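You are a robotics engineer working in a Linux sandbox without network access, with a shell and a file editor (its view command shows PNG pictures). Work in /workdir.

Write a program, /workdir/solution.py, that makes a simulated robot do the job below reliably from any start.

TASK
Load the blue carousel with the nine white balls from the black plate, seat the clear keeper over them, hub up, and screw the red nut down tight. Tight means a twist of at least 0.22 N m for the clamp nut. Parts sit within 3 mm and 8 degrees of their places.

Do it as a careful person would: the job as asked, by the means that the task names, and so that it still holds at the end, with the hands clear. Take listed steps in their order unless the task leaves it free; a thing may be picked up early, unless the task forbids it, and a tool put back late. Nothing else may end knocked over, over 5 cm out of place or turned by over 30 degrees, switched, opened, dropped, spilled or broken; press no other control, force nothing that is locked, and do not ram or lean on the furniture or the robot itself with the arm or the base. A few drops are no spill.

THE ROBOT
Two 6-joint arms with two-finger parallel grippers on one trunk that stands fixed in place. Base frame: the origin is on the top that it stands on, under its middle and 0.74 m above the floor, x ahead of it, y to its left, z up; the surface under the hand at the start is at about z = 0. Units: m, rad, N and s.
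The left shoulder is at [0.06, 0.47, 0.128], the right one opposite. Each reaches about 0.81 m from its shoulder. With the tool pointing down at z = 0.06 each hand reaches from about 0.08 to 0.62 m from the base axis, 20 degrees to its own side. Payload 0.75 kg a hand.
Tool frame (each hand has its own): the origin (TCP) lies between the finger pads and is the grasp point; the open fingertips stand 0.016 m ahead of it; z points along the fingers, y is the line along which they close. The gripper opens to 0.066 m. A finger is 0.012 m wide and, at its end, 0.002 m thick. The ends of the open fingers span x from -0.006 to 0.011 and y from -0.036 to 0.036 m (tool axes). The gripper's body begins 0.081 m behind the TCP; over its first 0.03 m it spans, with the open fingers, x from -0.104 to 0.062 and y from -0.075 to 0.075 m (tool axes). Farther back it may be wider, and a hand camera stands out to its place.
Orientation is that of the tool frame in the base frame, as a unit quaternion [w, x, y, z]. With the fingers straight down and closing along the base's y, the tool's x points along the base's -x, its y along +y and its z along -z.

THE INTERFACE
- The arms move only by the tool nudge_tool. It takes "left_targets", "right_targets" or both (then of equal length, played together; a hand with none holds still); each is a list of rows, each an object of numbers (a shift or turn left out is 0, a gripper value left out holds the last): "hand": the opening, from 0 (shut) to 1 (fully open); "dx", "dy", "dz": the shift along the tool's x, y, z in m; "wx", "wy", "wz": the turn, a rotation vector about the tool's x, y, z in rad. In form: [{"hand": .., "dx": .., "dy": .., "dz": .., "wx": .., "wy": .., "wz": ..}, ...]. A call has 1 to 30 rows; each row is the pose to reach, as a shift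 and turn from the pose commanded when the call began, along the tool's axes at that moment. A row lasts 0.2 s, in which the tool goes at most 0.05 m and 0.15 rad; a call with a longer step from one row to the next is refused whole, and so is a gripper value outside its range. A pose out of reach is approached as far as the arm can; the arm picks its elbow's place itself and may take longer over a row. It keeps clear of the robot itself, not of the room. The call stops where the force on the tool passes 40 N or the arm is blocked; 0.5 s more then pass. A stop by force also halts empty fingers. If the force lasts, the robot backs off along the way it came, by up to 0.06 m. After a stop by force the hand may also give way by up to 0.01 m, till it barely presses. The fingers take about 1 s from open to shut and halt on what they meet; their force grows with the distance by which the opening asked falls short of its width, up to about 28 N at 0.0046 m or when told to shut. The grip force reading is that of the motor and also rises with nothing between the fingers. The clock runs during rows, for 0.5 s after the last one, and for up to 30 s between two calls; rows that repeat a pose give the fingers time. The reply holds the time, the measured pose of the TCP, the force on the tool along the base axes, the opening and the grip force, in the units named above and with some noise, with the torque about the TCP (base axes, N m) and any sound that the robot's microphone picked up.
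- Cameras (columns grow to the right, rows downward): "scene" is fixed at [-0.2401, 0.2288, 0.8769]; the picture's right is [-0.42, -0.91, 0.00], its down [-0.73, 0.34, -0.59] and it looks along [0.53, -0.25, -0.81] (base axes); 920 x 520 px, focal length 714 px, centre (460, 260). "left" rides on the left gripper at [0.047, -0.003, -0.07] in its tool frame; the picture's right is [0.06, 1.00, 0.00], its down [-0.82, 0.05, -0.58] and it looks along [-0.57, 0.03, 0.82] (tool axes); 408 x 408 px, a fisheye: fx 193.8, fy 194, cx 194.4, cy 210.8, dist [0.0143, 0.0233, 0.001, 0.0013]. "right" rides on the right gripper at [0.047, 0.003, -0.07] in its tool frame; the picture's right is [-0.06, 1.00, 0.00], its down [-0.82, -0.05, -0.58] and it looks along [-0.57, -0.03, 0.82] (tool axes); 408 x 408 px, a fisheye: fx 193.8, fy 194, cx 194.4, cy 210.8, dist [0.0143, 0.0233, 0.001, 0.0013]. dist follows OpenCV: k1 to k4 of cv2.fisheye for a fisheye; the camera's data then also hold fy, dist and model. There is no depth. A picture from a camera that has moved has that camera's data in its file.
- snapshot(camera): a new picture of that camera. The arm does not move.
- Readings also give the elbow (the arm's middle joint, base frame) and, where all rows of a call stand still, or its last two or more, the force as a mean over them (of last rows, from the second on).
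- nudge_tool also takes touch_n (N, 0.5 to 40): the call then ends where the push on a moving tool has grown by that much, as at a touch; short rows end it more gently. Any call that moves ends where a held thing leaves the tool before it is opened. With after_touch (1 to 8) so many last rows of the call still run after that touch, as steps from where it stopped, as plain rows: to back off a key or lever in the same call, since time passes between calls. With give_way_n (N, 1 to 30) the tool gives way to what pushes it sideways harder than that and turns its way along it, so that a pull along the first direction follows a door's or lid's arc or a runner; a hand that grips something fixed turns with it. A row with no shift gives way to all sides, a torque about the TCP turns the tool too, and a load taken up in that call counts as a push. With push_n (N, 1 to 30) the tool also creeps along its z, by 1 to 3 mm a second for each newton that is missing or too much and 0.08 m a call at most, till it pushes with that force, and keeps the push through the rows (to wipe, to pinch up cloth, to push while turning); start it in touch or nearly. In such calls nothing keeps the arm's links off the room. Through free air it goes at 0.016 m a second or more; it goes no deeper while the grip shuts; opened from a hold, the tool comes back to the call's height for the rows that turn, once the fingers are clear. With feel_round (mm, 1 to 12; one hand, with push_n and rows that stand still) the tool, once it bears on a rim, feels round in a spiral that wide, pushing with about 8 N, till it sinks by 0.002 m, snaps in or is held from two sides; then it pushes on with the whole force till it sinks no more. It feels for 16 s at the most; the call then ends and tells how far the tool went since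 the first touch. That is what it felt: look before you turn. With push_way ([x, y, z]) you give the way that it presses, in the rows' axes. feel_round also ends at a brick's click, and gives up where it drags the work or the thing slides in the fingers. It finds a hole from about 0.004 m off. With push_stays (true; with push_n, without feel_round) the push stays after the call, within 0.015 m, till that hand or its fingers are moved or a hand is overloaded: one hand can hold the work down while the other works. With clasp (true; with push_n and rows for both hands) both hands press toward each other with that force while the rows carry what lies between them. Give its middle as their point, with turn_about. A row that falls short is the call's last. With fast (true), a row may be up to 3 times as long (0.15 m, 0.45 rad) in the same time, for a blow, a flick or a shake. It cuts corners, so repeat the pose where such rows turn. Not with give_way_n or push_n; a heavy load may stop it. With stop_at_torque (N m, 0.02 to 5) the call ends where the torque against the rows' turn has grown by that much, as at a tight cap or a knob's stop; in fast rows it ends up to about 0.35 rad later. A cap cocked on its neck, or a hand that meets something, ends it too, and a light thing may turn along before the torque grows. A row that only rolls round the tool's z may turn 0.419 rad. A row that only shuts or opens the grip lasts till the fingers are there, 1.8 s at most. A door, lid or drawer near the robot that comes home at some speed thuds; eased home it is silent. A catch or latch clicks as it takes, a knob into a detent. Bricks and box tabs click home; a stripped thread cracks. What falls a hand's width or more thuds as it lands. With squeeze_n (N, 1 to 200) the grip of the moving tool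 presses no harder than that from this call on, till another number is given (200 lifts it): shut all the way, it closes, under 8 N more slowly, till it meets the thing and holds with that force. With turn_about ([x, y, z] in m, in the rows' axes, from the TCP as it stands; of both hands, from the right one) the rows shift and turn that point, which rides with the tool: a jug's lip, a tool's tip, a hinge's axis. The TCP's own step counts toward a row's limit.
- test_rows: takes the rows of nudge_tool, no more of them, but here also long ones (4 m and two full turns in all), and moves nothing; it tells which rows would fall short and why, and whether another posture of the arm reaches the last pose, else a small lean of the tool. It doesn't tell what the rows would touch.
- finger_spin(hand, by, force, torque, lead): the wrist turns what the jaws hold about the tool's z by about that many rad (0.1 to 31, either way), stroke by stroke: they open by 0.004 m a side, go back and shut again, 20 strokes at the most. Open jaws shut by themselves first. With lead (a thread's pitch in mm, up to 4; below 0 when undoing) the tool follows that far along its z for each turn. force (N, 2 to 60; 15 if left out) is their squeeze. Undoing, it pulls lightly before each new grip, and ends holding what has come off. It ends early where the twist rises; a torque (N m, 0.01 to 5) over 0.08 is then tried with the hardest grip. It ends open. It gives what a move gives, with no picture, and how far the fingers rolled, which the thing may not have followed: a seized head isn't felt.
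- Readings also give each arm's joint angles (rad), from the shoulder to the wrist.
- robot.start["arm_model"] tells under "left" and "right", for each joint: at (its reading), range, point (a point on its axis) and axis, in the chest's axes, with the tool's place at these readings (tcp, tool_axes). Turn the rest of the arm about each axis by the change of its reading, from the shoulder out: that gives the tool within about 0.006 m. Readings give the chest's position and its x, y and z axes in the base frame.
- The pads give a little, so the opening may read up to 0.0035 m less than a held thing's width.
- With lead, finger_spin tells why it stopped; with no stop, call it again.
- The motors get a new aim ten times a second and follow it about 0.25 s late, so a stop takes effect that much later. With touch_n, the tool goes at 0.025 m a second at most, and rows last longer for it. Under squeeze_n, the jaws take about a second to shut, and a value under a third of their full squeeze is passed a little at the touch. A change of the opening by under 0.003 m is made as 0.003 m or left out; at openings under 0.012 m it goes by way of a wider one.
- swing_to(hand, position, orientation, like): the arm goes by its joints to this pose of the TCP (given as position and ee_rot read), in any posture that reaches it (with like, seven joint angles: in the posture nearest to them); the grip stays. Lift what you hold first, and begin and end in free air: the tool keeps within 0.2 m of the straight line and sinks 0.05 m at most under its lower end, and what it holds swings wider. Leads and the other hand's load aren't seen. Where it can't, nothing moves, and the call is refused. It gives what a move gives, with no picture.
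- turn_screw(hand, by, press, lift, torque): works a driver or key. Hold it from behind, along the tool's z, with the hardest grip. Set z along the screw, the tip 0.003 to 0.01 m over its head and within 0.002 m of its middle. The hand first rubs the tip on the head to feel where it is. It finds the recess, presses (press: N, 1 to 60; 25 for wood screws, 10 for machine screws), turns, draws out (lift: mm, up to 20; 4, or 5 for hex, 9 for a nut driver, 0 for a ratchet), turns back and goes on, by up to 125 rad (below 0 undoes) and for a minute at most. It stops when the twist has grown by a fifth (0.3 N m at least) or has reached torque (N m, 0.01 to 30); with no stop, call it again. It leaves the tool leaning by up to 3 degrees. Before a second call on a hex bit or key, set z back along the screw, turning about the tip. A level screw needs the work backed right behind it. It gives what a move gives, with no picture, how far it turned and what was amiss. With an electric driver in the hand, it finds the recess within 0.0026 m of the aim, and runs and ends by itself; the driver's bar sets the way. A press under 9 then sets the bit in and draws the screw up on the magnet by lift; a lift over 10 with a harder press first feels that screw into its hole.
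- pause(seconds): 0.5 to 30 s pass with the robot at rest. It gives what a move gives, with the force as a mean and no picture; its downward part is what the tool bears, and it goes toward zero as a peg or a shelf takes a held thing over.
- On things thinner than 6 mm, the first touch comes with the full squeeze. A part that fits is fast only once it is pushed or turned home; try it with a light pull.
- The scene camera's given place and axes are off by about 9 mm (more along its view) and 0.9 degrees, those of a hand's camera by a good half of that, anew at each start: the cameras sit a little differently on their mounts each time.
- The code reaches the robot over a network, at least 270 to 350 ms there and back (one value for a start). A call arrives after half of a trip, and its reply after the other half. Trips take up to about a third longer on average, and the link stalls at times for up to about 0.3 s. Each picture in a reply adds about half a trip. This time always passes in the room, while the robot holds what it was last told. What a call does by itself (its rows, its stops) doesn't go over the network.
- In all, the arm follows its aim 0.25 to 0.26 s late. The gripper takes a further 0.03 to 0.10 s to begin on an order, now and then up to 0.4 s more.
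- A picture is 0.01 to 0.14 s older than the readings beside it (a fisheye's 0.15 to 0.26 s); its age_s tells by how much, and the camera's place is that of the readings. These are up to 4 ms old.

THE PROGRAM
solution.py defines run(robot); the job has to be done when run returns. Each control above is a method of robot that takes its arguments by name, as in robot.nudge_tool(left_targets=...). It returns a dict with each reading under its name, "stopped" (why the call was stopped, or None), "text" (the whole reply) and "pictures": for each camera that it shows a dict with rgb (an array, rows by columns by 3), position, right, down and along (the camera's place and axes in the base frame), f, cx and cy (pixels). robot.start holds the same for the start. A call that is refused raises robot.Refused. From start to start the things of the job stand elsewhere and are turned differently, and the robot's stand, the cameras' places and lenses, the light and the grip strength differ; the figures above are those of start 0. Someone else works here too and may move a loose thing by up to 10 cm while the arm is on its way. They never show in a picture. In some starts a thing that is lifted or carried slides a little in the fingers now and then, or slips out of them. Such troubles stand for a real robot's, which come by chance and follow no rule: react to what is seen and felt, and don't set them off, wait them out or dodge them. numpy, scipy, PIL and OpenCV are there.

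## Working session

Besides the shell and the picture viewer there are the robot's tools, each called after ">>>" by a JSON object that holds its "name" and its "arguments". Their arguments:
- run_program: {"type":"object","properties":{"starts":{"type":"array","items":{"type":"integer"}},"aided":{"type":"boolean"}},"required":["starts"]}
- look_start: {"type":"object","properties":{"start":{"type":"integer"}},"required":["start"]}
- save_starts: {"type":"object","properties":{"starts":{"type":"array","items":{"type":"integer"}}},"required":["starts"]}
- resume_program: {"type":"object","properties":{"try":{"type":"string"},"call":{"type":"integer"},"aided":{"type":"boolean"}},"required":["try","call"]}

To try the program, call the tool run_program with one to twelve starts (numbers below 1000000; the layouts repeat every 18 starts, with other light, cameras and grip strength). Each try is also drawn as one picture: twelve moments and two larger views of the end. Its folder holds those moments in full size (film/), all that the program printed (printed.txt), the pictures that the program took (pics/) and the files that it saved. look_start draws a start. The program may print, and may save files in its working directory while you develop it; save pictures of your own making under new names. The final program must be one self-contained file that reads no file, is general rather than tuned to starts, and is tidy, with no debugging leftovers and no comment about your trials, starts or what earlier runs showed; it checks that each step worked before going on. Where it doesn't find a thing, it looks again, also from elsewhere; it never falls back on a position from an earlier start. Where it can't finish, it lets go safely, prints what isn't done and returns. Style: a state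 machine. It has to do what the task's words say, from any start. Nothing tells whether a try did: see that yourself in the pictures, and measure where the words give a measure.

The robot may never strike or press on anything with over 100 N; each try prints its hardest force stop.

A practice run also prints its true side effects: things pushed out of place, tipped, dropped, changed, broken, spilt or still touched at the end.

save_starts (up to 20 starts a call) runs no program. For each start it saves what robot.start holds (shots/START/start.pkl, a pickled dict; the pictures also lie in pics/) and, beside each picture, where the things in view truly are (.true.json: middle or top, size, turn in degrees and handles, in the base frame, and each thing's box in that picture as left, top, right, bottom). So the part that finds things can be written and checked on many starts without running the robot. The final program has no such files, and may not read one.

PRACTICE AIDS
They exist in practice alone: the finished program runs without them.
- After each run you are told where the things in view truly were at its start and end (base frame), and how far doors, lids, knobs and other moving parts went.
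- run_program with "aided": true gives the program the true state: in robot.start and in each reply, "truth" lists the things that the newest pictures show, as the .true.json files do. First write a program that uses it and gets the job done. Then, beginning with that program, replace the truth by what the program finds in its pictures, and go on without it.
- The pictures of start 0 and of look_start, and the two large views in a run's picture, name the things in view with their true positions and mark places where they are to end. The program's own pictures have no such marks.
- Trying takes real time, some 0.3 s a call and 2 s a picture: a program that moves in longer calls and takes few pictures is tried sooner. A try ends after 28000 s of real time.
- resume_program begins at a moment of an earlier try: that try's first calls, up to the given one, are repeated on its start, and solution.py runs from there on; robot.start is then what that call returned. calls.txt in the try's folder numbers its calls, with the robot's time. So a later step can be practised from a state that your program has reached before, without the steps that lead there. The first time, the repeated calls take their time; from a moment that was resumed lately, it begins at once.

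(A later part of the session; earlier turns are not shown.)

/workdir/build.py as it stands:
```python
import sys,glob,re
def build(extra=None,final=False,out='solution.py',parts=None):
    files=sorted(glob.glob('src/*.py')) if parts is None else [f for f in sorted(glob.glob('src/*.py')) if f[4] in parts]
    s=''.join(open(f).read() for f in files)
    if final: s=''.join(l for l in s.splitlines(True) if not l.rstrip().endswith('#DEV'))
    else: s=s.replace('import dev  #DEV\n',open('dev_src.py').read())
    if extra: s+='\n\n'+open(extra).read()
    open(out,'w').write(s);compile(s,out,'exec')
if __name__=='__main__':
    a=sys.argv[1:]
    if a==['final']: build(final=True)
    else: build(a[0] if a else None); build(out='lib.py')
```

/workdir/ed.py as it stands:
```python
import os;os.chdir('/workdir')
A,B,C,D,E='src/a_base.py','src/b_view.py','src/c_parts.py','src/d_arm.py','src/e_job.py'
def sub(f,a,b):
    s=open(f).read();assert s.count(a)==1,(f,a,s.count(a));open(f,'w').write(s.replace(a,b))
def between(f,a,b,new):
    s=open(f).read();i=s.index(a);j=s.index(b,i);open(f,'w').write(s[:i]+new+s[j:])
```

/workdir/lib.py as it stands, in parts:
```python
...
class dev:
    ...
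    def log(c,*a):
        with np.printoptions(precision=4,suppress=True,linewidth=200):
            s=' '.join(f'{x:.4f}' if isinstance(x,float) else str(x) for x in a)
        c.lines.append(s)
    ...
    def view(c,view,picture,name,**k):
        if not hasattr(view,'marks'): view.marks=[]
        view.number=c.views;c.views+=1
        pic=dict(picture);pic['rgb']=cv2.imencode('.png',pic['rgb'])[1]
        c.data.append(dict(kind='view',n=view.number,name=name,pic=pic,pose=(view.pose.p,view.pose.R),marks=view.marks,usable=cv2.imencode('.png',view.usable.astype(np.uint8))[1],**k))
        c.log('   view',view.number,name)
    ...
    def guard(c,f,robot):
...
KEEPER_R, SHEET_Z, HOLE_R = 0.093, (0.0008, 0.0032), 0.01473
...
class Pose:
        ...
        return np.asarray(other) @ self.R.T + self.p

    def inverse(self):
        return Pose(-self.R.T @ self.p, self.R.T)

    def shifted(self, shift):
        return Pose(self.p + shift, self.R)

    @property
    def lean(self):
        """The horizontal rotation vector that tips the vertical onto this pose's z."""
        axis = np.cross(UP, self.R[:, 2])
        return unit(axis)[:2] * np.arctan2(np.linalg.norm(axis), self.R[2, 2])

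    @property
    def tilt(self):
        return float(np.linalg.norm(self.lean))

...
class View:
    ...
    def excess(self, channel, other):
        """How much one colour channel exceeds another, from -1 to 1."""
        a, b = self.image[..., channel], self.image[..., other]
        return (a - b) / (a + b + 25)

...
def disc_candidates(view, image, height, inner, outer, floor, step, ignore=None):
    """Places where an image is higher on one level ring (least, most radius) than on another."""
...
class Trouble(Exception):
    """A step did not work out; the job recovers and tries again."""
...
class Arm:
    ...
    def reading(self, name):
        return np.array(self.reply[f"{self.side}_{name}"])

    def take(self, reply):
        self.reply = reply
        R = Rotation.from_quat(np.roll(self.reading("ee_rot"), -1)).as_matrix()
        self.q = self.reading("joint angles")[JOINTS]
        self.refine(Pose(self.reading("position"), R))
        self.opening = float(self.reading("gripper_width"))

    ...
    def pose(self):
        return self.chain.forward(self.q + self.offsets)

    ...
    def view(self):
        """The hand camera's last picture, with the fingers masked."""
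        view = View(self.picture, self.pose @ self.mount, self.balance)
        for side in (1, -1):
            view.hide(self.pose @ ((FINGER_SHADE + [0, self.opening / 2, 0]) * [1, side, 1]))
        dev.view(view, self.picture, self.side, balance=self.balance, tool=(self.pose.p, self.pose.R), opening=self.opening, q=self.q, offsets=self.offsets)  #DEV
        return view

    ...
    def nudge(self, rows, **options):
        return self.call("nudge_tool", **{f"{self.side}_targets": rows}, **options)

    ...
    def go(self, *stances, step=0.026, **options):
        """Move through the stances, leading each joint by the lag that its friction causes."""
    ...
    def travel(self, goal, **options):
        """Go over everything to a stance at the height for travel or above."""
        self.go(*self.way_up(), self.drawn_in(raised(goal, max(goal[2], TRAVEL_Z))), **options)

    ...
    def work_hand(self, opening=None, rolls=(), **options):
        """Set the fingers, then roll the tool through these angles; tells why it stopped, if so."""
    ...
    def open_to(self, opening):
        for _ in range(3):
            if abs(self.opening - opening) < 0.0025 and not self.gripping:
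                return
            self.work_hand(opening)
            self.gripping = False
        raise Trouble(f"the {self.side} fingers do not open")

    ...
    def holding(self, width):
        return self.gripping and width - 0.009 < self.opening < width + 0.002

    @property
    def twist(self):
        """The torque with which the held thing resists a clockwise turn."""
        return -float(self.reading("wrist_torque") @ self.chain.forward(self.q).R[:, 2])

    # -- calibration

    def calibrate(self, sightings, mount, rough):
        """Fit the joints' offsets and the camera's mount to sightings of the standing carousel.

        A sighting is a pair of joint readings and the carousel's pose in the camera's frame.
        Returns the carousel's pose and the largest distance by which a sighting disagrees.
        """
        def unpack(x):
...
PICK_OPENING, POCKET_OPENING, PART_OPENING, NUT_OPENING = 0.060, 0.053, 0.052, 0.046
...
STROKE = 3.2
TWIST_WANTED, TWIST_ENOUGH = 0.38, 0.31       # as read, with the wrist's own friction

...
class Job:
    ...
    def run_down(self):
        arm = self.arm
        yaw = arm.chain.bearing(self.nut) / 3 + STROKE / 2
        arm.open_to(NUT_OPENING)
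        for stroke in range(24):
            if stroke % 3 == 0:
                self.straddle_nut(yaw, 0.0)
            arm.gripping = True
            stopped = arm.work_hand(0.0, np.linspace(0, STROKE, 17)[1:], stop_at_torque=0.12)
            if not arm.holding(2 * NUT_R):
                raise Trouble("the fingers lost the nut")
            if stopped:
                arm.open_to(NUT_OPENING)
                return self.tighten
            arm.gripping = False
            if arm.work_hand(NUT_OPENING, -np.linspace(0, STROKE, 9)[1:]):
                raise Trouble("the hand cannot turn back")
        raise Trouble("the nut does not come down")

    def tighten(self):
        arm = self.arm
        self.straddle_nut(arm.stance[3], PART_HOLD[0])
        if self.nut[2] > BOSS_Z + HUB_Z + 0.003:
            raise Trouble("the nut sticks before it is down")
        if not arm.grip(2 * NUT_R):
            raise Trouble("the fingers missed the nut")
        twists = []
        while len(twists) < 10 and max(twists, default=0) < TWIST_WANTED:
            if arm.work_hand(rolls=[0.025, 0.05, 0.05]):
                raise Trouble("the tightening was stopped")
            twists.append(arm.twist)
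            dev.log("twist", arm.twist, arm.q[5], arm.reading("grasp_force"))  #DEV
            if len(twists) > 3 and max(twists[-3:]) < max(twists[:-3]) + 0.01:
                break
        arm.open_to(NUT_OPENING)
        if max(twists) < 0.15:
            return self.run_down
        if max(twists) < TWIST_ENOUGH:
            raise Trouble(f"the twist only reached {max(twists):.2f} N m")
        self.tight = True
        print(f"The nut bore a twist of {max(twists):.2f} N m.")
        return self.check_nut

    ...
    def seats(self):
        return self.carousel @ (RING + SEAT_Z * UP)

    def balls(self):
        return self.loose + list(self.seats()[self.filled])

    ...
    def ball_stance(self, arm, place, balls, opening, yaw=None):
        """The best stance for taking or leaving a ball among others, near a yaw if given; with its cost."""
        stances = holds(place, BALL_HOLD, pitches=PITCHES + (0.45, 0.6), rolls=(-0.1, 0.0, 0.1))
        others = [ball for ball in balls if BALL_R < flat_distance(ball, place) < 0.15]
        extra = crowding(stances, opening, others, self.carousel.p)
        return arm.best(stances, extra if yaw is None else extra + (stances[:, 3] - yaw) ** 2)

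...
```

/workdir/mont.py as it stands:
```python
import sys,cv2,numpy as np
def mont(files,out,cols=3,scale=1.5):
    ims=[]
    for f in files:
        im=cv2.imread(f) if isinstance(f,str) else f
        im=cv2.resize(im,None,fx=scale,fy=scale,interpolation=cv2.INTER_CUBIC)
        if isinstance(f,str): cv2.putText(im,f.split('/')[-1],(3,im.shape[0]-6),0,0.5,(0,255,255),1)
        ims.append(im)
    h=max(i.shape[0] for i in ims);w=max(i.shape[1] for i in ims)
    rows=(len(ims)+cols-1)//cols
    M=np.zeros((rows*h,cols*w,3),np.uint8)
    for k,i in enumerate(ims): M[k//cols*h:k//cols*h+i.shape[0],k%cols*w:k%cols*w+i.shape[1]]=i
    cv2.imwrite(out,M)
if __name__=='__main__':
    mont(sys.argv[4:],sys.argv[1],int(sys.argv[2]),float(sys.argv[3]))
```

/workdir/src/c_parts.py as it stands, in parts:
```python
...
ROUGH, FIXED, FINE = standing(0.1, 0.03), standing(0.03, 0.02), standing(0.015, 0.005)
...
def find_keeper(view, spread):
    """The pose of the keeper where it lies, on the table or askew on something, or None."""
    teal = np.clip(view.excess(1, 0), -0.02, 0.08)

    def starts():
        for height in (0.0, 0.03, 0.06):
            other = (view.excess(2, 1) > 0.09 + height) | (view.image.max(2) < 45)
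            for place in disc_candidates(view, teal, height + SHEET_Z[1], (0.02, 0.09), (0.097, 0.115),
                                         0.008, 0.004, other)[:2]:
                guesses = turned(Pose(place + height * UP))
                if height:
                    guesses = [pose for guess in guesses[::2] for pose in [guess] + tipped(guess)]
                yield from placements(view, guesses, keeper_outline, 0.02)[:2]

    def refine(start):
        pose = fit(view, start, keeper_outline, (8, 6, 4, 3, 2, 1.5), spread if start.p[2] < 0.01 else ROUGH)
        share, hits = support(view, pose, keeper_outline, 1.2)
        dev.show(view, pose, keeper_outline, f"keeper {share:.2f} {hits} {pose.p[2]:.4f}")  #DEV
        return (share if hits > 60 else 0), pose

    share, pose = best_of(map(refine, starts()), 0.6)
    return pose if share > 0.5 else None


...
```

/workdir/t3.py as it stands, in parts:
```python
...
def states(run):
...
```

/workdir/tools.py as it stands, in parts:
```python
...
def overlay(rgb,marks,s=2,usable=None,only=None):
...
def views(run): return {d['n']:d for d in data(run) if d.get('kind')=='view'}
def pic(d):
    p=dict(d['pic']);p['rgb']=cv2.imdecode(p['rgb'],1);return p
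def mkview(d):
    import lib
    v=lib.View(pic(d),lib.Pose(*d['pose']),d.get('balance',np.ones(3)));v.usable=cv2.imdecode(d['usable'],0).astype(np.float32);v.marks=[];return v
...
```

>>> {"name": "run_program", "arguments": {"starts": [19,20,22,23,25,31,34,32], "aided": true}}

```text
start 19: the program ran to its end; ended at 495 s after 195 calls; force stops 0; side effects: none; picture: runs/008_start19/film.png
truly, at the start (base frame, m): scan carousel middle [0.27, -0.01, 0.041], turned -92.0 degrees; sample ball middle [0.115, 0.294, 0.031], turned -82.0 degrees; sample ball middle [0.125, 0.225, 0.031], turned -82.0 degrees; sample ball middle [0.135, 0.156, 0.031], turned -82.0 degrees; sample ball middle [0.185, 0.304, 0.031], turned -82.0 degrees; sample ball middle [0.195, 0.235, 0.031], turned -82.0 degrees; sample ball middle [0.205, 0.166, 0.031], turned -82.0 degrees; sample ball middle [0.254, 0.314, 0.031], turned -82.0 degrees; sample ball middle [0.264, 0.245, 0.031], turned -82.0 degrees; sample ball middle [0.274, 0.176, 0.031], turned -82.0 degrees; ball keeper middle [0.237, -0.272, 0.009], turned -85.0 degrees; clamp nut middle [0.456, -0.114, 0.009], turned 165.0 degrees; pocket plate middle [0.195, 0.235, 0.008], turned -82.0 degrees; battery pack middle [0.308, -0.844, 0.014], turned -4.0 degrees; turntable platter middle [0.222, -0.828, 0.005], turned -90.0 degrees
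truly, at the end (base frame, m): scan carousel middle [0.269, -0.011, 0.041], turned -92.0 degrees; sample ball middle [0.208, 0.027, 0.031], turned -116.0 degrees; sample ball middle [0.296, 0.056, 0.031], turned -64.0 degrees; sample ball middle [0.34, -0.026, 0.031], turned -93.0 degrees; sample ball middle [0.247, 0.058, 0.031], turned -65.0 degrees; sample ball middle [0.198, -0.021, 0.031], turned -88.0 degrees; sample ball middle [0.267, -0.083, 0.031], turned 14.0 degrees; sample ball middle [0.333, 0.023, 0.031], turned -133.0 degrees; sample ball middle [0.313, -0.068, 0.031], turned -124.0 degrees; sample ball middle [0.221, -0.064, 0.031], turned -48.0 degrees; ball keeper middle [0.269, -0.01, 0.056], turned -52.0 degrees; clamp nut middle [0.269, -0.011, 0.073], turned 177.0 degrees; pocket plate middle [0.195, 0.235, 0.008], turned -82.0 degrees; battery pack middle [0.308, -0.844, 0.014], turned -4.0 degrees; turntable platter middle [0.222, -0.828, 0.005], turned -90.0 degrees
The nut bore a twist of 0.39 N m.
Done.

start 20: the program ran to its end; ended at 563 s after 212 calls; force stops 0; side effects: none; picture: runs/008_start20/film.png
truly, at the start (base frame, m): scan carousel middle [0.283, -0.056, 0.041], turned -87.0 degrees; sample ball middle [0.054, 0.243, 0.031], turned -94.0 degrees; sample ball middle [0.05, 0.173, 0.031], turned -94.0 degrees; sample ball middle [0.046, 0.104, 0.031], turned -94.0 degrees; sample ball middle [0.124, 0.239, 0.031], turned -94.0 degrees; sample ball middle [0.12, 0.169, 0.031], turned -94.0 degrees; sample ball middle [0.116, 0.099, 0.031], turned -94.0 degrees; sample ball middle [0.194, 0.235, 0.031], turned -94.0 degrees; sample ball middle [0.19, 0.165, 0.031], turned -94.0 degrees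; sample ball middle [0.186, 0.095, 0.031], turned -94.0 degrees; ball keeper middle [0.249, -0.351, 0.009], turned -88.0 degrees; clamp nut middle [0.334, -0.208, 0.009], turned -164.0 degrees; pocket plate middle [0.12, 0.169, 0.008], turned -94.0 degrees
truly, at the end (base frame, m): scan carousel middle [0.282, -0.056, 0.041], turned -88.0 degrees; sample ball middle [0.285, -0.128, 0.031], turned -59.0 degrees; sample ball middle [0.255, 0.01, 0.031], turned 20.0 degrees; sample ball middle [0.219, -0.022, 0.031], turned 107.0 degrees; sample ball middle [0.212, -0.071, 0.031], turned -90.0 degrees; sample ball middle [0.33, -0.11, 0.031], turned -104.0 degrees; sample ball middle [0.305, 0.012, 0.031], turned -92.0 degrees; sample ball middle [0.354, -0.067, 0.031], turned -78.0 degrees; sample ball middle [0.343, -0.018, 0.031], turned -96.0 degrees; sample ball middle [0.238, -0.113, 0.031], turned -80.0 degrees; ball keeper middle [0.282, -0.056, 0.056], turned -48.0 degrees; clamp nut middle [0.282, -0.056, 0.073], turned -167.0 degrees; pocket plate middle [0.12, 0.169, 0.008], turned -93.0 degrees
The nut bore a twist of 0.35 N m.
Done.

start 22: the program ran to its end; ended at 532 s after 202 calls; force stops 0; side effects: none; picture: runs/008_start22/film.png
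truly, at the start (base frame, m): scan carousel middle [0.235, -0.013, 0.041], turned -90.0 degrees; sample ball middle [0.015, 0.264, 0.031], turned -58.0 degrees; sample ball middle [0.052, 0.204, 0.031], turned -58.0 degrees; sample ball middle [0.089, 0.145, 0.031], turned -58.0 degrees; sample ball middle [0.075, 0.301, 0.031], turned -58.0 degrees; sample ball middle [0.112, 0.242, 0.031], turned -58.0 degrees; sample ball middle [0.149, 0.182, 0.031], turned -58.0 degrees; sample ball middle [0.134, 0.338, 0.031], turned -58.0 degrees; sample ball middle [0.171, 0.279, 0.031], turned -58.0 degrees; sample ball middle [0.208, 0.219, 0.031], turned -58.0 degrees; ball keeper middle [0.206, -0.288, 0.009], turned -95.0 degrees; clamp nut middle [0.433, -0.036, 0.009], turned 167.0 degrees; pocket plate middle [0.112, 0.242, 0.008], turned -58.0 degrees; battery pack middle [0.258, -0.844, 0.014], turned -4.0 degrees
truly, at the end (base frame, m): scan carousel middle [0.235, -0.013, 0.041], turned -90.0 degrees; sample ball middle [0.173, 0.023, 0.031], turned -30.0 degrees; sample ball middle [0.235, -0.085, 0.031], turned -22.0 degrees; sample ball middle [0.164, -0.026, 0.031], turned -31.0 degrees; sample ball middle [0.211, 0.055, 0.031], turned -72.0 degrees; sample ball middle [0.306, -0.026, 0.031], turned 74.0 degrees; sample ball middle [0.189, -0.068, 0.031], turned 5.0 degrees; sample ball middle [0.26, 0.054, 0.031], turned -35.0 degrees; sample ball middle [0.298, 0.023, 0.031], turned -104.0 degrees; sample ball middle [0.281, -0.068, 0.031], turned -11.0 degrees; ball keeper middle [0.236, -0.012, 0.056], turned -90.0 degrees; clamp nut middle [0.235, -0.013, 0.073], turned 101.0 degrees; pocket plate middle [0.112, 0.241, 0.008], turned -58.0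 degrees; battery pack middle [0.258, -0.844, 0.014], turned -4.0 degrees
The nut bore a twist of 0.45 N m.
Done.

start 23: the program ran to its end; ended at 562 s after 213 calls; force stops 0; side effects: none; picture: runs/008_start23/film.png
truly, at the start (base frame, m): scan carousel middle [0.214, -0.047, 0.041], turned -92.0 degrees; sample ball middle [0.214, 0.242, 0.031], turned -86.0 degrees; sample ball middle [0.219, 0.172, 0.031], turned -86.0 degrees; sample ball middle [0.223, 0.102, 0.031], turned -86.0 degrees; sample ball middle [0.283, 0.247, 0.031], turned -86.0 degrees; sample ball middle [0.288, 0.177, 0.031], turned -86.0 degrees; sample ball middle [0.293, 0.107, 0.031], turned -86.0 degrees; sample ball middle [0.353, 0.251, 0.031], turned -86.0 degrees; sample ball middle [0.358, 0.182, 0.031], turned -86.0 degrees; sample ball middle [0.363, 0.112, 0.031], turned -86.0 degrees; ball keeper middle [0.283, -0.324, 0.009], turned -99.0 degrees; clamp nut middle [0.357, -0.151, 0.009], turned 149.0 degrees; pocket plate middle [0.288, 0.177, 0.008], turned -86.0 degrees
truly, at the end (base frame, m): scan carousel middle [0.215, -0.047, 0.041], turned -92.0 degrees; sample ball middle [0.278, -0.014, 0.031], turned -111.0 degrees; sample ball middle [0.154, -0.01, 0.031], turned -104.0 degrees; sample ball middle [0.192, 0.021, 0.031], turned -127.0 degrees; sample ball middle [0.143, -0.058, 0.031], turned -81.0 degrees; sample ball middle [0.212, -0.12, 0.031], turned -88.0 degrees; sample ball middle [0.166, -0.101, 0.031], turned -59.0 degrees; sample ball middle [0.259, -0.105, 0.031], turned -162.0 degrees; sample ball middle [0.285, -0.063, 0.031], turned -126.0 degrees; sample ball middle [0.242, 0.019, 0.031], turned -71.0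 degrees; ball keeper middle [0.214, -0.047, 0.056], turned -52.0 degrees; clamp nut middle [0.215, -0.048, 0.073], turned 101.0 degrees; pocket plate middle [0.288, 0.177, 0.008], turned -86.0 degrees
The nut bore a twist of 0.40 N m.
Done.

start 25: the program ran to its end; ended at 511 s after 192 calls; force stops 0; side effects: none; picture: runs/008_start25/film.png
truly, at the start (base frame, m): scan carousel middle [0.185, -0.013, 0.041], turned -90.0 degrees; sample ball middle [0.177, 0.337, 0.031], turned -123.0 degrees; sample ball middle [0.139, 0.278, 0.031], turned -123.0 degrees; sample ball middle [0.101, 0.22, 0.031], turned -123.0 degrees; sample ball middle [0.236, 0.299, 0.031], turned -123.0 degrees; sample ball middle [0.198, 0.24, 0.031], turned -123.0 degrees; sample ball middle [0.16, 0.182, 0.031], turned -123.0 degrees; sample ball middle [0.295, 0.261, 0.031], turned -123.0 degrees; sample ball middle [0.257, 0.202, 0.031], turned -123.0 degrees; sample ball middle [0.219, 0.143, 0.031], turned -123.0 degrees; ball keeper middle [0.113, -0.266, 0.009], turned -86.0 degrees; clamp nut middle [0.356, -0.074, 0.009], turned 152.0 degrees; pocket plate middle [0.198, 0.24, 0.008], turned -123.0 degrees
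truly, at the end (base frame, m): scan carousel middle [0.185, -0.013, 0.041], turned -90.0 degrees; sample ball middle [0.248, 0.023, 0.031], turned -135.0 degrees; sample ball middle [0.21, 0.055, 0.031], turned -90.0 degrees; sample ball middle [0.231, -0.068, 0.031], turned -55.0 degrees; sample ball middle [0.161, 0.055, 0.031], turned 180.0 degrees; sample ball middle [0.256, -0.026, 0.031], turned -147.0 degrees; sample ball middle [0.123, 0.023, 0.031], turned -135.0 degrees; sample ball middle [0.114, -0.025, 0.031], turned -112.0 degrees; sample ball middle [0.138, -0.068, 0.031], turned -78.0 degrees; sample ball middle [0.185, -0.085, 0.031], turned -124.0 degrees; ball keeper middle [0.186, -0.013, 0.056], turned -90.0 degrees; clamp nut middle [0.185, -0.013, 0.073], turned 153.0 degrees; pocket plate middle [0.198, 0.24, 0.008], turned -123.0 degrees
The nut bore a twist of 0.40 N m.
Done.

start 31: the program ran to its end; ended at 511 s after 191 calls; force stops 0; side effects: none; picture: runs/008_start31/film.png
truly, at the start (base frame, m): scan carousel middle [0.219, -0.06, 0.041], turned -89.0 degrees; sample ball middle [0.19, 0.276, 0.031], turned -99.0 degrees; sample ball middle [0.179, 0.206, 0.031], turned -99.0 degrees; sample ball middle [0.168, 0.137, 0.031], turned -99.0 degrees; sample ball middle [0.259, 0.265, 0.031], turned -99.0 degrees; sample ball middle [0.248, 0.196, 0.031], turned -99.0 degrees; sample ball middle [0.237, 0.126, 0.031], turned -99.0 degrees; sample ball middle [0.328, 0.254, 0.031], turned -99.0 degrees; sample ball middle [0.317, 0.185, 0.031], turned -99.0 degrees; sample ball middle [0.306, 0.115, 0.031], turned -99.0 degrees; ball keeper middle [0.213, -0.32, 0.009], turned -98.0 degrees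; clamp nut middle [0.367, -0.21, 0.009], turned 177.0 degrees; pocket plate middle [0.248, 0.196, 0.008], turned -99.0 degrees
truly, at the end (base frame, m): scan carousel middle [0.219, -0.06, 0.041], turned -89.0 degrees; sample ball middle [0.174, -0.116, 0.031], turned -106.0 degrees; sample ball middle [0.29, -0.071, 0.031], turned -77.0 degrees; sample ball middle [0.267, -0.114, 0.031], turned -122.0 degrees; sample ball middle [0.156, -0.025, 0.031], turned -133.0 degrees; sample ball middle [0.193, 0.007, 0.031], turned -36.0 degrees; sample ball middle [0.281, -0.023, 0.031], turned -111.0 degrees; sample ball middle [0.242, 0.008, 0.031], turned -133.0 degrees; sample ball middle [0.221, -0.132, 0.031], turned -112.0 degrees; sample ball middle [0.149, -0.074, 0.031], turned -93.0 degrees; ball keeper middle [0.22, -0.059, 0.056], turned -89.0 degrees; clamp nut middle [0.219, -0.06, 0.073], turned -173.0 degrees; pocket plate middle [0.248, 0.196, 0.008], turned -99.0 degrees
The nut bore a twist of 0.38 N m.
Done.

start 34: the program ran to its end; ended at 576 s after 226 calls; force stops 0; side effects: none; picture: runs/008_start34/film.png
truly, at the start (base frame, m): scan carousel middle [0.245, 0.063, 0.041], turned -88.0 degrees; sample ball middle [0.224, 0.37, 0.031], turned -80.0 degrees; sample ball middle [0.236, 0.301, 0.031], turned -80.0 degrees; sample ball middle [0.249, 0.232, 0.031], turned -80.0 degrees; sample ball middle [0.293, 0.383, 0.031], turned -80.0 degrees; sample ball middle [0.305, 0.314, 0.031], turned -80.0 degrees; sample ball middle [0.318, 0.245, 0.031], turned -80.0 degrees; sample ball middle [0.361, 0.395, 0.031], turned -80.0 degrees; sample ball middle [0.374, 0.326, 0.031], turned -80.0 degrees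; sample ball middle [0.387, 0.258, 0.031], turned -80.0 degrees; ball keeper middle [0.15, -0.243, 0.009], turned -50.0 degrees; clamp nut middle [0.27, -0.074, 0.009], turned 165.0 degrees; pocket plate middle [0.305, 0.314, 0.008], turned -80.0 degrees; battery pack middle [0.258, -0.794, 0.014], turned -4.0 degrees; turntable platter middle [0.172, -0.778, 0.005], turned -90.0 degrees; laser head middle [0.33, -0.856, 0.017], turned -90.0 degrees
truly, at the end (base frame, m): scan carousel middle [0.244, 0.065, 0.041], turned -89.0 degrees; sample ball middle [0.181, 0.099, 0.031], turned -153.0 degrees; sample ball middle [0.291, 0.011, 0.031], turned -104.0 degrees; sample ball middle [0.267, 0.133, 0.031], turned -85.0 degrees; sample ball middle [0.305, 0.102, 0.031], turned -152.0 degrees; sample ball middle [0.173, 0.051, 0.031], turned -90.0 degrees; sample ball middle [0.315, 0.054, 0.031], turned -12.0 degrees; sample ball middle [0.199, 0.009, 0.031], turned -73.0 degrees; sample ball middle [0.246, -0.007, 0.031], turned -15.0 degrees; sample ball middle [0.218, 0.132, 0.031], turned -81.0 degrees; ball keeper middle [0.244, 0.066, 0.056], turned 31.0 degrees; clamp nut middle [0.244, 0.065, 0.073], turned 134.0 degrees; pocket plate middle [0.305, 0.314, 0.008], turned -80.0 degrees; battery pack middle [0.258, -0.794, 0.014], turned -4.0 degrees; turntable platter middle [0.172, -0.778, 0.005], turned -90.0 degrees; laser head middle [0.33, -0.856, 0.017], turned -90.0 degrees
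seat_keeper: the right arm was stopped: stopped in row 8 (right hand): the held thing left the tool; the commanded pose is now the measured one
The nut bore a twist of 0.47 N m.
Done.

start 32: the program ran to its end; ended at 518 s after 204 calls; force stops 0; side effects: none; picture: runs/008_start32/film.png
truly, at the start (base frame, m): scan carousel middle [0.176, 0.005, 0.041], turned -89.0 degrees; sample ball middle [0.204, 0.304, 0.031], turned -94.0 degrees; sample ball middle [0.2, 0.234, 0.031], turned -94.0 degrees; sample ball middle [0.195, 0.165, 0.031], turned -94.0 degrees; sample ball middle [0.274, 0.3, 0.031], turned -94.0 degrees; sample ball middle [0.269, 0.23, 0.031], turned -94.0 degrees; sample ball middle [0.265, 0.16, 0.031], turned -94.0 degrees; sample ball middle [0.344, 0.295, 0.031], turned -94.0 degrees; sample ball middle [0.339, 0.226, 0.031], turned -94.0 degrees; sample ball middle [0.335, 0.156, 0.031], turned -94.0 degrees; ball keeper middle [0.067, -0.256, 0.009], turned -102.0 degrees; clamp nut middle [0.315, -0.15, 0.009], turned -171.0 degrees; pocket plate middle [0.269, 0.23, 0.008], turned -94.0 degrees
truly, at the end (base frame, m): scan carousel middle [0.175, 0.002, 0.041], turned -90.0 degrees; sample ball middle [0.105, -0.011, 0.031], turned -78.0 degrees; sample ball middle [0.246, -0.011, 0.031], turned -8.0 degrees; sample ball middle [0.13, -0.054, 0.031], turned -32.0 degrees; sample ball middle [0.2, 0.069, 0.031], turned -95.0 degrees; sample ball middle [0.113, 0.037, 0.031], turned -123.0 degrees; sample ball middle [0.238, 0.038, 0.031], turned -100.0 degrees; sample ball middle [0.176, -0.07, 0.031], turned -112.0 degrees; sample ball middle [0.222, -0.053, 0.031], turned -67.0 degrees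; sample ball middle [0.151, 0.069, 0.031], turned -150.0 degrees; ball keeper middle [0.176, 0.002, 0.056], turned -89.0 degrees; clamp nut middle [0.175, 0.002, 0.073], turned -163.0 degrees; pocket plate middle [0.269, 0.23, 0.008], turned -94.0 degrees
seat_keeper: the right arm was stopped: stopped in row 8 (right hand): the held thing left the tool; the commanded pose is now the measured one
The nut bore a twist of 0.40 N m.
Done.
```

```bash
cd /workdir; for s in 19 20 22 23 25 31 34 32; do echo "== $s: $(grep '^twist' runs/008_start$s/log.txt | awk '{printf "%.2f@%.2f ", $2, $3}') g=$(grep '^twist' runs/008_start$s/log.txt | tail -1 | awk '{print $4}')"; grep "stop_at_torque" runs/008_start$s/log.txt | grep -o "Tz.*" | cut -c1-22 | awk '{printf "%s%s ", substr($2,1,5), $3}'; echo; done; for s in 34 32; do sed -n '/STATE seat_keeper/,/STATE check_nut/p' runs/008_start$s/log.txt | grep -v "   off" | cut -c1-190 | sed 's/nudge_tool //; s/_targets//' | head -42; done
```

```text
== 19: 0.22@1.77 0.25@1.82 0.26@1.87 0.32@1.91 0.39@1.95  g=30.7
0.070 0.060 0.040 0.050 0.070 0.010 0.050 0.070 0.020 0.060 -0.01 -0.21STOP 
== 20: 0.26@1.95 0.35@2.00 0.27@2.04 0.30@2.09 0.32@2.14  g=33.3
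0.010 0.040 0.040 0.030 0.090 0.020 0.060 0.050 0.030 0.020 0.030 -0.16STOP 
== 22: 0.25@-0.32 0.28@-0.27 0.34@-0.23 0.37@-0.18 0.45@-0.14  g=33.3
0.020 0.060 0.060 0.070 0.090 0.000 0.000 0.090 0.020 0.070 0.040 0.040 -0.22STOP 
== 23: 0.23@-0.41 0.23@-0.36 0.30@-0.32 0.31@-0.27 0.40@-0.23  g=32.3
0.070 0.080 0.080 0.050 0.070 0.050 0.060 0.130 0.020 0.060 0.000 0.100 -0.15STOP 
== 25: 0.24@1.92 0.29@1.96 0.34@2.01 0.40@2.06  g=30.5
0.090 0.020 0.020 0.030 0.010 0.020 0.070 0.020 0.050 0.020 0.090 -0.24STOP 
== 31: 0.34@1.84 0.38@1.87  g=29.8
0.040 0.060 0.130 0.120 0.040 0.030 0.080 0.110 0.080 0.120 0.110 -0.33STOP 
== 34: 0.21@-0.70 0.20@-0.75 0.24@-0.80 0.28@-0.85 0.25@-0.89 0.33@-0.94 0.33@-0.99 0.47@-1.03  g=32.2
0.050 0.070 0.060 0.100 0.020 0.090 0.030 0.110 0.050 0.070 0.020 -0.10STOP 
== 32: 0.18@2.02 0.24@2.07 0.29@2.11 0.28@2.16 0.28@2.21 0.31@2.26 0.36@2.30 0.40@2.35  g=33.3
0.030 0.040 0.070 0.070 0.010 0.080 0.060 0.100 0.040 0.060 0.000 -0.20STOP 
STATE seat_keeper right [1 1 1 1 1 1 1 1 1]
  #119 t=309.6 r {'right': 24} at [ 0.1565 -0.2446  0.1252  0.5025  0.0769 -0.1281] w 0.0000 g 16.6 q3 2.3100 F [ 0.3 -0.9 -0.7] Tz 0.0300 STOP stopped in row 8 (right han
     text: right joints allow a turn about the tool's z of: [2.094, -3.84] | stopped in row 8 (right hand): the held thing left the tool; the commanded pose is now the measured one
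     TRUTH ball keeper ([0.152, -0.246, 0.009], -44.0, 0)
TROUBLE the right arm was stopped: stopped in row 8 (right hand): the held thing left the tool; the commanded pose is now the measured one
  #120 t=311.4 r {'right': 1} at [ 0.1565 -0.2447  0.1252  0.5025  0.0769 -0.1281] w 0.0535 g 0.0 q3 2.3100 F [-0.8 -1.  -0.2] Tz 0.0000  
STATE check_keeper right [1 1 1 1 1 1 1 1 1]
STATE fetch_keeper right [1 1 1 1 1 1 1 1 1]
   view 36 scene
      fit keeper 0.07 22 0.0018
      fit keeper 0.07 24 -0.0063
      fit keeper 0.12 46 0.0144
      fit keeper 0.15 59 0.0040
      fit keeper 0.11 34 0.0290
      fit keeper 0.13 40 0.0224
      fit keeper 0.16 62 0.0504
      fit keeper 0.12 45 0.0298
      fit keeper 0.09 22 0.0620
      fit keeper 0.31 79 0.0509
      fit keeper 0.17 66 0.0457
      fit keeper 0.16 63 0.0765
  #122 t=315.2 r swing_to {} at [ 0.1564 -0.2449  0.1252  0.5025  0.0745 -0.1266] w 0.0535 g 0.2 q3 2.3100 F [ 0.5  0.2 -4.1] Tz 0.0600  
  #123 t=319.5 r {'right': 17} at [ 0.361  -0.4716  0.2198 -0.0009 -0.0059  0.0008] w 0.0535 g 0.1 q3 1.8000 F [ 1.1  0.5 -3.1] Tz 0.0100  
   view 37 scene
      fit keeper 0.10 26 -0.0020
      fit keeper 0.05 19 -0.0049
      fit keeper 0.15 59 -0.0006
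      fit keeper 0.15 60 -0.0019
      fit keeper 0.10 30 0.0251
      fit keeper 0.09 26 0.0273
      fit keeper 0.44 164 0.0470
      fit keeper 0.44 164 0.0481
      fit keeper 0.09 29 0.0607
      fit keeper 0.10 27 0.0528
      fit keeper 0.13 49 0.0629
      fit keeper 0.41 155 0.0720
  #125 t=326.3 r {'right': 16} at [ 0.1693 -0.2422  0.2516 -0.0027 -0.001   0.0011] w 0.0535 g 0.1 q3 1.8400 F [-2.1 -4.6 -5.5] Tz -0.0200  
   view 38 right
      fit keeper 0.07 29 0.0008
      fit keeper 0.07 29 -0.0000
      fit keeper 0.07 28 0.0006
      fit keeper 0.07 28 -0.0001
STATE seat_keeper right [1 1 1 1 1 1 1 1 1]
  #116 t=295.4 r {'right': 22} at [ 0.0704 -0.2514  0.1251  1.4976 -0.0037 -0.0059] w 0.0000 g 22.7 q3 2.3100 F [-0.2 -0.8 -2.1] Tz 0.0400 STOP stopped in row 8 (right han
     text: right joints allow a turn about the tool's z of: [2.967, -2.967] | stopped in row 8 (right hand): the held thing left the tool; the commanded pose is now the measured one
     TRUTH ball keeper ([0.063, -0.256, 0.009], -108.0, 0)
TROUBLE the right arm was stopped: stopped in row 8 (right hand): the held thing left the tool; the commanded pose is now the measured one
  #117 t=297.0 r {'right': 1} at [ 0.0704 -0.2514  0.1251  1.4976 -0.0037 -0.0059] w 0.0532 g 0.0 q3 2.3100 F [-0.8 -1.6 -0.9] Tz 0.0000  
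STATE check_keeper right [1 1 1 1 1 1 1 1 1]
STATE fetch_keeper right [1 1 1 1 1 1 1 1 1]
   view 34 scene
      fit keeper 0.56 198 0.0171
      fit keeper 0.54 193 0.0149
      fit keeper 0.19 41 -0.0165
      fit keeper 0.17 39 -0.0137
      fit keeper 0.53 191 0.0095
      fit keeper 0.53 191 0.0090
      fit keeper 0.20 47 -0.0163
      fit keeper 0.22 51 -0.0134
      fit keeper 0.55 197 0.0239
      fit keeper 0.54 193 0.0239
      fit keeper 0.20 43 0.0431
      fit keeper 0.20 42 0.0638
  #119 t=302.1 r swing_to {} at [ 0.0704 -0.2514  0.1252  1.4976 -0.0049 -0.0044] w 0.0532 g 0.0 q3 2.3100 F [-1.   0.5 -0.8] Tz 0.0200  
  #120 t=304.0 r {'right': 5} at [ 0.0701 -0.2474  0.126   1.4989  0.0063 -0.0051] w 0.0532 g 0.0 q3 2.3100 F [0.6 6.2 2.5] Tz 0.0400  
   view 35 right
      fit keeper 0.85 318 0.0003
  #122 t=307.0 r {'right': 7} at [ 0.0665 -0.2521  0.0642  1.4973 -0.0011 -0.0027] w 0.0532 g 0.0 q3 2.4500 F [-0.2  0.5  0. ] Tz -0.0200  
   view 36 right
      fit keeper 0.86 287 0.0003
  #124 t=310.2 r {'right': 8} at [ 0.0651 -0.252   0.0218  1.499   0.0008  0.0015] w 0.0532 g 0.0 q3 2.5300 F [ 0.1  5.2 -1.6] Tz 0.0200  
  #125 t=311.7 r {'right': 1} at [ 0.0651 -0.252   0.0218  1.499   0.0008  0.0015] w 0.0305 g 33.4 q3 2.5300 F [-0.2  5.9 -1.1] Tz 0.0500  
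STATE seat_keeper right [1 1 1 1 1 1 1 1 1]
  #126 t=317.0 r {'right': 22} at [ 0.1803  0.0062  0.1199  1.8305 -0.0162  0.0098] w 0.0305 g 32.8 q3 1.2000 F [-0.9 -2.7 -3.4] Tz 0.0000  
     TRUTH ball keeper ([0.174, 0.004, 0.101], -89.0, 1)
   view 37 right
      fit again 0.77
held [ 1.182  -0.1218 26.7418] [-0.0022  0.0023] at [-3.5705 -0.8733 92.991 ] [-0.0183  0.0086]
      fit carousel 0.60 153 -0.0004
carousel [ 0.1825  0.0048 -0.0004] -0.1705 [-0.0022  0.0004] [1 1 1 1 1 1 1 1 1]
  #128 t=319.5 r {'right': 5} at [ 0.1819  0.0054  0.1098  1.8358 -0.0055  0.0035] w 0.0305 g 32.9 q3 1.2400 F [ 0.4  4.1 -3. ] Tz 0.0100  
     TRUTH ball keeper ([0.175, 0.004, 0.092], -89.0, 1)
  #129 t=321.5 r {'right': 5} at [0.1824 0.0053 0.1133 1.8375 0.0018 0.0028] w 0.0305 g 32.5 q3 1.2400 F [ 1.   5.4 -0.6] Tz 0.0000  
     TRUTH ball keeper ([0.176, 0.004, 0.095], -89.0, 0)
```

View /workdir/runs/008_start34/film.png

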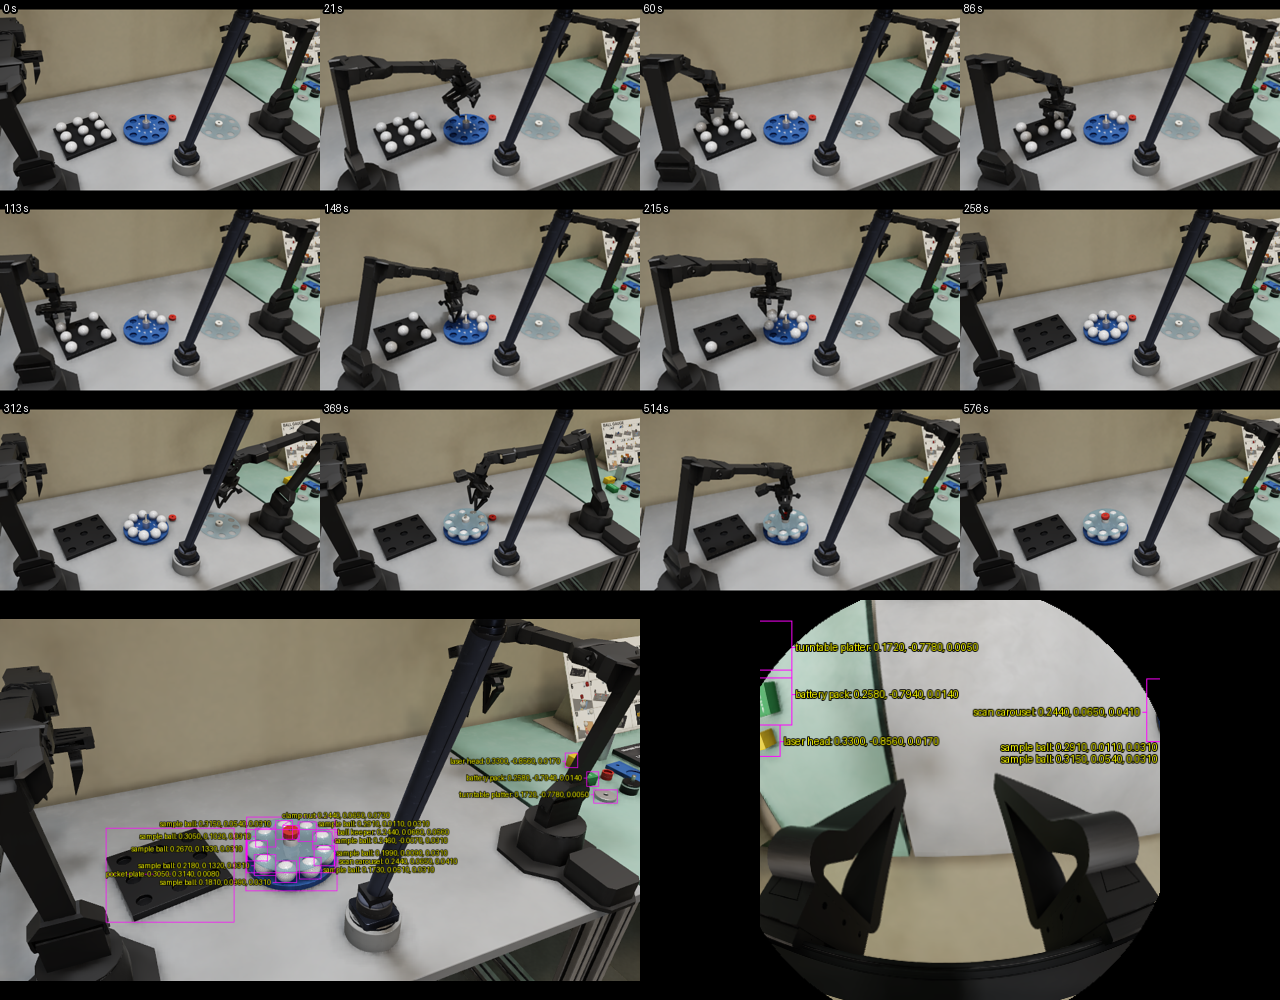

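```bash
cd /workdir && sed -n '/#125 /,/STATE seat_keeper/p' runs/008_start34/log.txt | grep -v "   off" | cut -c1-150 | head -40; python3 - <<'EOF'
from tools import *
V=views('008_start34');ims=[]
for n in (37,38):
    d=V[n];rgb=pic(d)['rgb'];ims.append(overlay(rgb,d['marks'][:4],1.2 if n==37 else 1.53))
cv2.imwrite('pics/a.png',np.hstack([i[:624] for i in ims]))
EOF
```

```text
  #125 t=326.3 r nudge_tool {'right_targets': 16} at [ 0.1693 -0.2422  0.2516 -0.0027 -0.001   0.0011] w 0.0535 g 0.1 q3 1.8400 F [-2.1 -4.6 -5.5] Tz 
   view 38 right
      fit keeper 0.07 29 0.0008
      fit keeper 0.07 29 -0.0000
      fit keeper 0.07 28 0.0006
      fit keeper 0.07 28 -0.0001
      fit keeper 0.08 31 0.0306
      fit keeper 0.06 22 0.0398
      fit keeper 0.11 41 0.0545
      fit keeper 0.13 48 0.0238
      fit keeper 0.07 22 0.0725
      fit keeper 0.08 29 0.0614
      fit keeper 0.86 345 0.0012
  #127 t=331.9 r nudge_tool {'right_targets': 10} at [ 0.1593 -0.2498  0.1259  0.4003  0.0581 -0.14  ] w 0.0535 g 0.1 q3 2.3100 F [0.1 2.2 0.6] Tz -0.
   view 39 right
      fit keeper 0.95 376 -0.0007
  #129 t=334.9 r nudge_tool {'right_targets': 7} at [ 0.1554 -0.2501  0.0618  0.3992  0.0607 -0.1354] w 0.0535 g 0.1 q3 2.4600 F [ 0.2  4.4 -1.2] Tz -
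   view 40 right
      fit keeper 0.91 310 -0.0003
  #131 t=338.1 r nudge_tool {'right_targets': 8} at [ 0.1573 -0.2498  0.0227  0.4011  0.0582 -0.1378] w 0.0535 g 0.1 q3 2.5200 F [-2.5  1.2  0.3] Tz -
  #132 t=339.5 r nudge_tool {'right_targets': 1} at [ 0.1575 -0.2496  0.0227  0.4011  0.0586 -0.1398] w 0.0310 g 31.7 q3 2.5200 F [0.1 4.9 0.8] Tz -0.
STATE seat_keeper right [1 1 1 1 1 1 1 1 1]
```

View /workdir/pics/a.png

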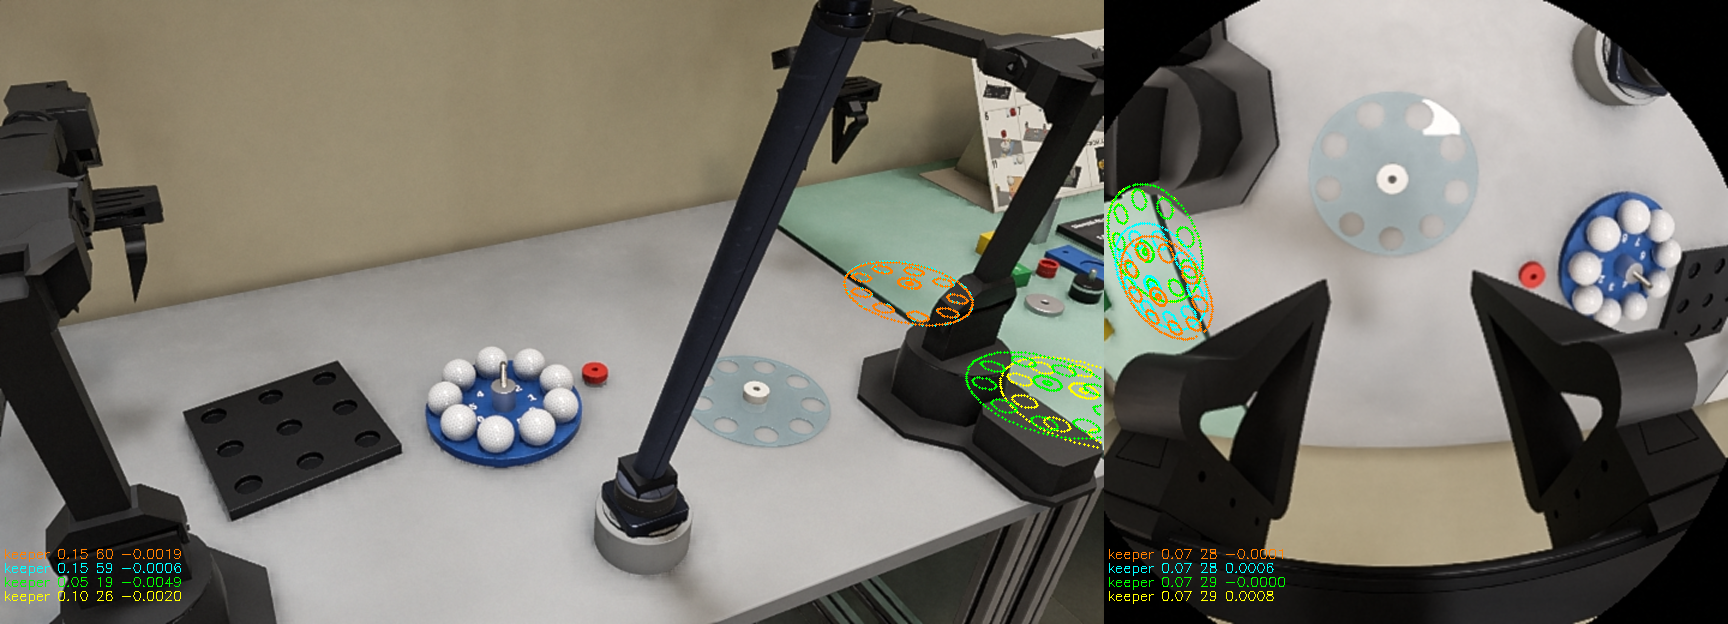

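```bash
cd /workdir && cat > /tmp/e5.py <<'EOF'
from ed import *
sub(C,'''    teal = np.clip(view.excess(1, 0), -0.02, 0.08)

    def starts():
        for height in (0.0, 0.03, 0.06):
            other = (view.excess(2, 1) > 0.09 + height) | (view.image.max(2) < 45)
            for place in disc_candidates(view, teal, height + SHEET_Z[1], (0.02, 0.09), (0.097, 0.115),
                                         0.008, 0.004, other)[:2]:
''','''    teal = np.clip(np.minimum(view.excess(1, 0), view.excess(2, 0)), -0.02, 0.08) * (view.excess(1, 2) < 0.04)

    def starts():
        for height in (0.0, 0.03, 0.06):
            other = (view.excess(2, 1) > 0.09 + height) | (view.image.max(2) < 45)
            for place in disc_candidates(view, teal, height + SHEET_Z[1], (0.02, 0.09), (0.097, 0.115),
                                         0.008, 0.004, other)[:2 if height else 4]:
''')
between(D,'''    @property
    def twist''','    # -- calibration','''    def twist(self):
        """The torque with which the held thing resists a clockwise turn, as a mean of some readings."""
        torques = []
        for _ in range(4):
            self.take(self.robot.pause(seconds=0.5))
            torques.append(-self.reading("wrist_torque") @ self.pose.R[:, 2])
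        dev.log("   torques", np.array(torques))  #DEV
        return np.mean(torques)

''')
between(E,'        twists = []\n','        arm.open_to(NUT_OPENING)\n        if max(twists) < 0.15','''        twists = [0.0]
        while len(twists) < 10 and max(twists) < TWIST_WANTED:
            roll = np.clip(TWIST_WANTED - twists[-1], 0.05, 0.1)
            if arm.work_hand(rolls=[roll / 3, 2 * roll / 3, roll]):
                raise Trouble("the tightening was stopped")
            twists.append(arm.twist())
            dev.log("twist", twists[-1], arm.q[5], arm.reading("grasp_force"))  #DEV
            if len(twists) > 4 and max(twists[-3:]) < max(twists[:-3]) + 0.01:
                break
''')
sub(E,'TWIST_WANTED, TWIST_ENOUGH = 0.38, 0.31','TWIST_WANTED, TWIST_ENOUGH = 0.37, 0.32')
EOF
python3 /tmp/e5.py; python3 build.py; cat > t4.py <<'EOF'
from t3 import *
import os
for run in sorted(os.listdir('runs')):
    if run[:3] not in sys.argv[1:]: continue
    V=views(run);S=states(run);o=''
    for n,d in V.items():
        st=S[n][0]
        if st=='fetch_keeper' and any(m[1].startswith('keeper') for m in d['marks']):
            v=mkview(d);t=time.time();p=find_keeper(v,FIXED if d['name']=='scene' else FINE)
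            o+=f" | {n}{d['name'][0]} {max([float(m[1].split()[1]) for m in v.marks] or [0]):.2f}/{len(v.marks)}"+('' if p else ' NONE')
    print(run,o)
EOF
python3 t4.py 008
cat > p3.py <<'EOF'
class Probe(Job):
    drops=0
    def seat_ball(self):
        arm=self.arm
        if self.drops<4:
            k=self.drops;self.drops+=1
            here=arm.stance
            if k==0: arm.go(here+[0,0,0.07,0,0,0])
            else:
                goal=self.ball_stance(arm,self.seats()[self.pocket],self.balls(),POCKET_OPENING)[1]
                arm.travel(here+(goal-here)*[0,0.5,0.0,0.85][k])
            arm.work_hand(0.06);arm.gripping=False
            raise Trouble('probe drop')
        return super().seat_ball()
    def check_keeper(self): return None
def run(robot):
    dev.guard(lambda: Probe(robot).run(), robot)
EOF
python3 build.py p3.py
```

```text
008_start19  | 26s 0.92/1 | 32r 0.92/1 | 33r 0.89/1
008_start20  | 35s 0.66/1 | 36r 0.96/1 | 37r 0.94/1
008_start22  | 26s 0.97/1 | 32r 0.90/1 | 33r 0.86/1
008_start23  | 35s 0.96/1 | 36r 0.90/1 | 37r 0.87/1
008_start25  | 26s 0.78/1 | 32r 0.90/1 | 33r 0.92/1
008_start31  | 32s 0.94/1 | 33r 0.95/1 | 34r 0.91/1
008_start32  | 26s 0.80/1 | 32r 0.87/1 | 33r 0.79/1 | 34s 0.56/14 | 35r 0.85/1 | 36r 0.86/1
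008_start34  | 26s 0.83/1 | 27s 0.81/1 | 28l 0.95/1 | 34r 0.92/1 | 35r 0.92/1 | 36s 0.80/1 | 37s 0.83/1 | 38r 0.87/1 | 39r 0.95/1 | 40r 0.90/1
```

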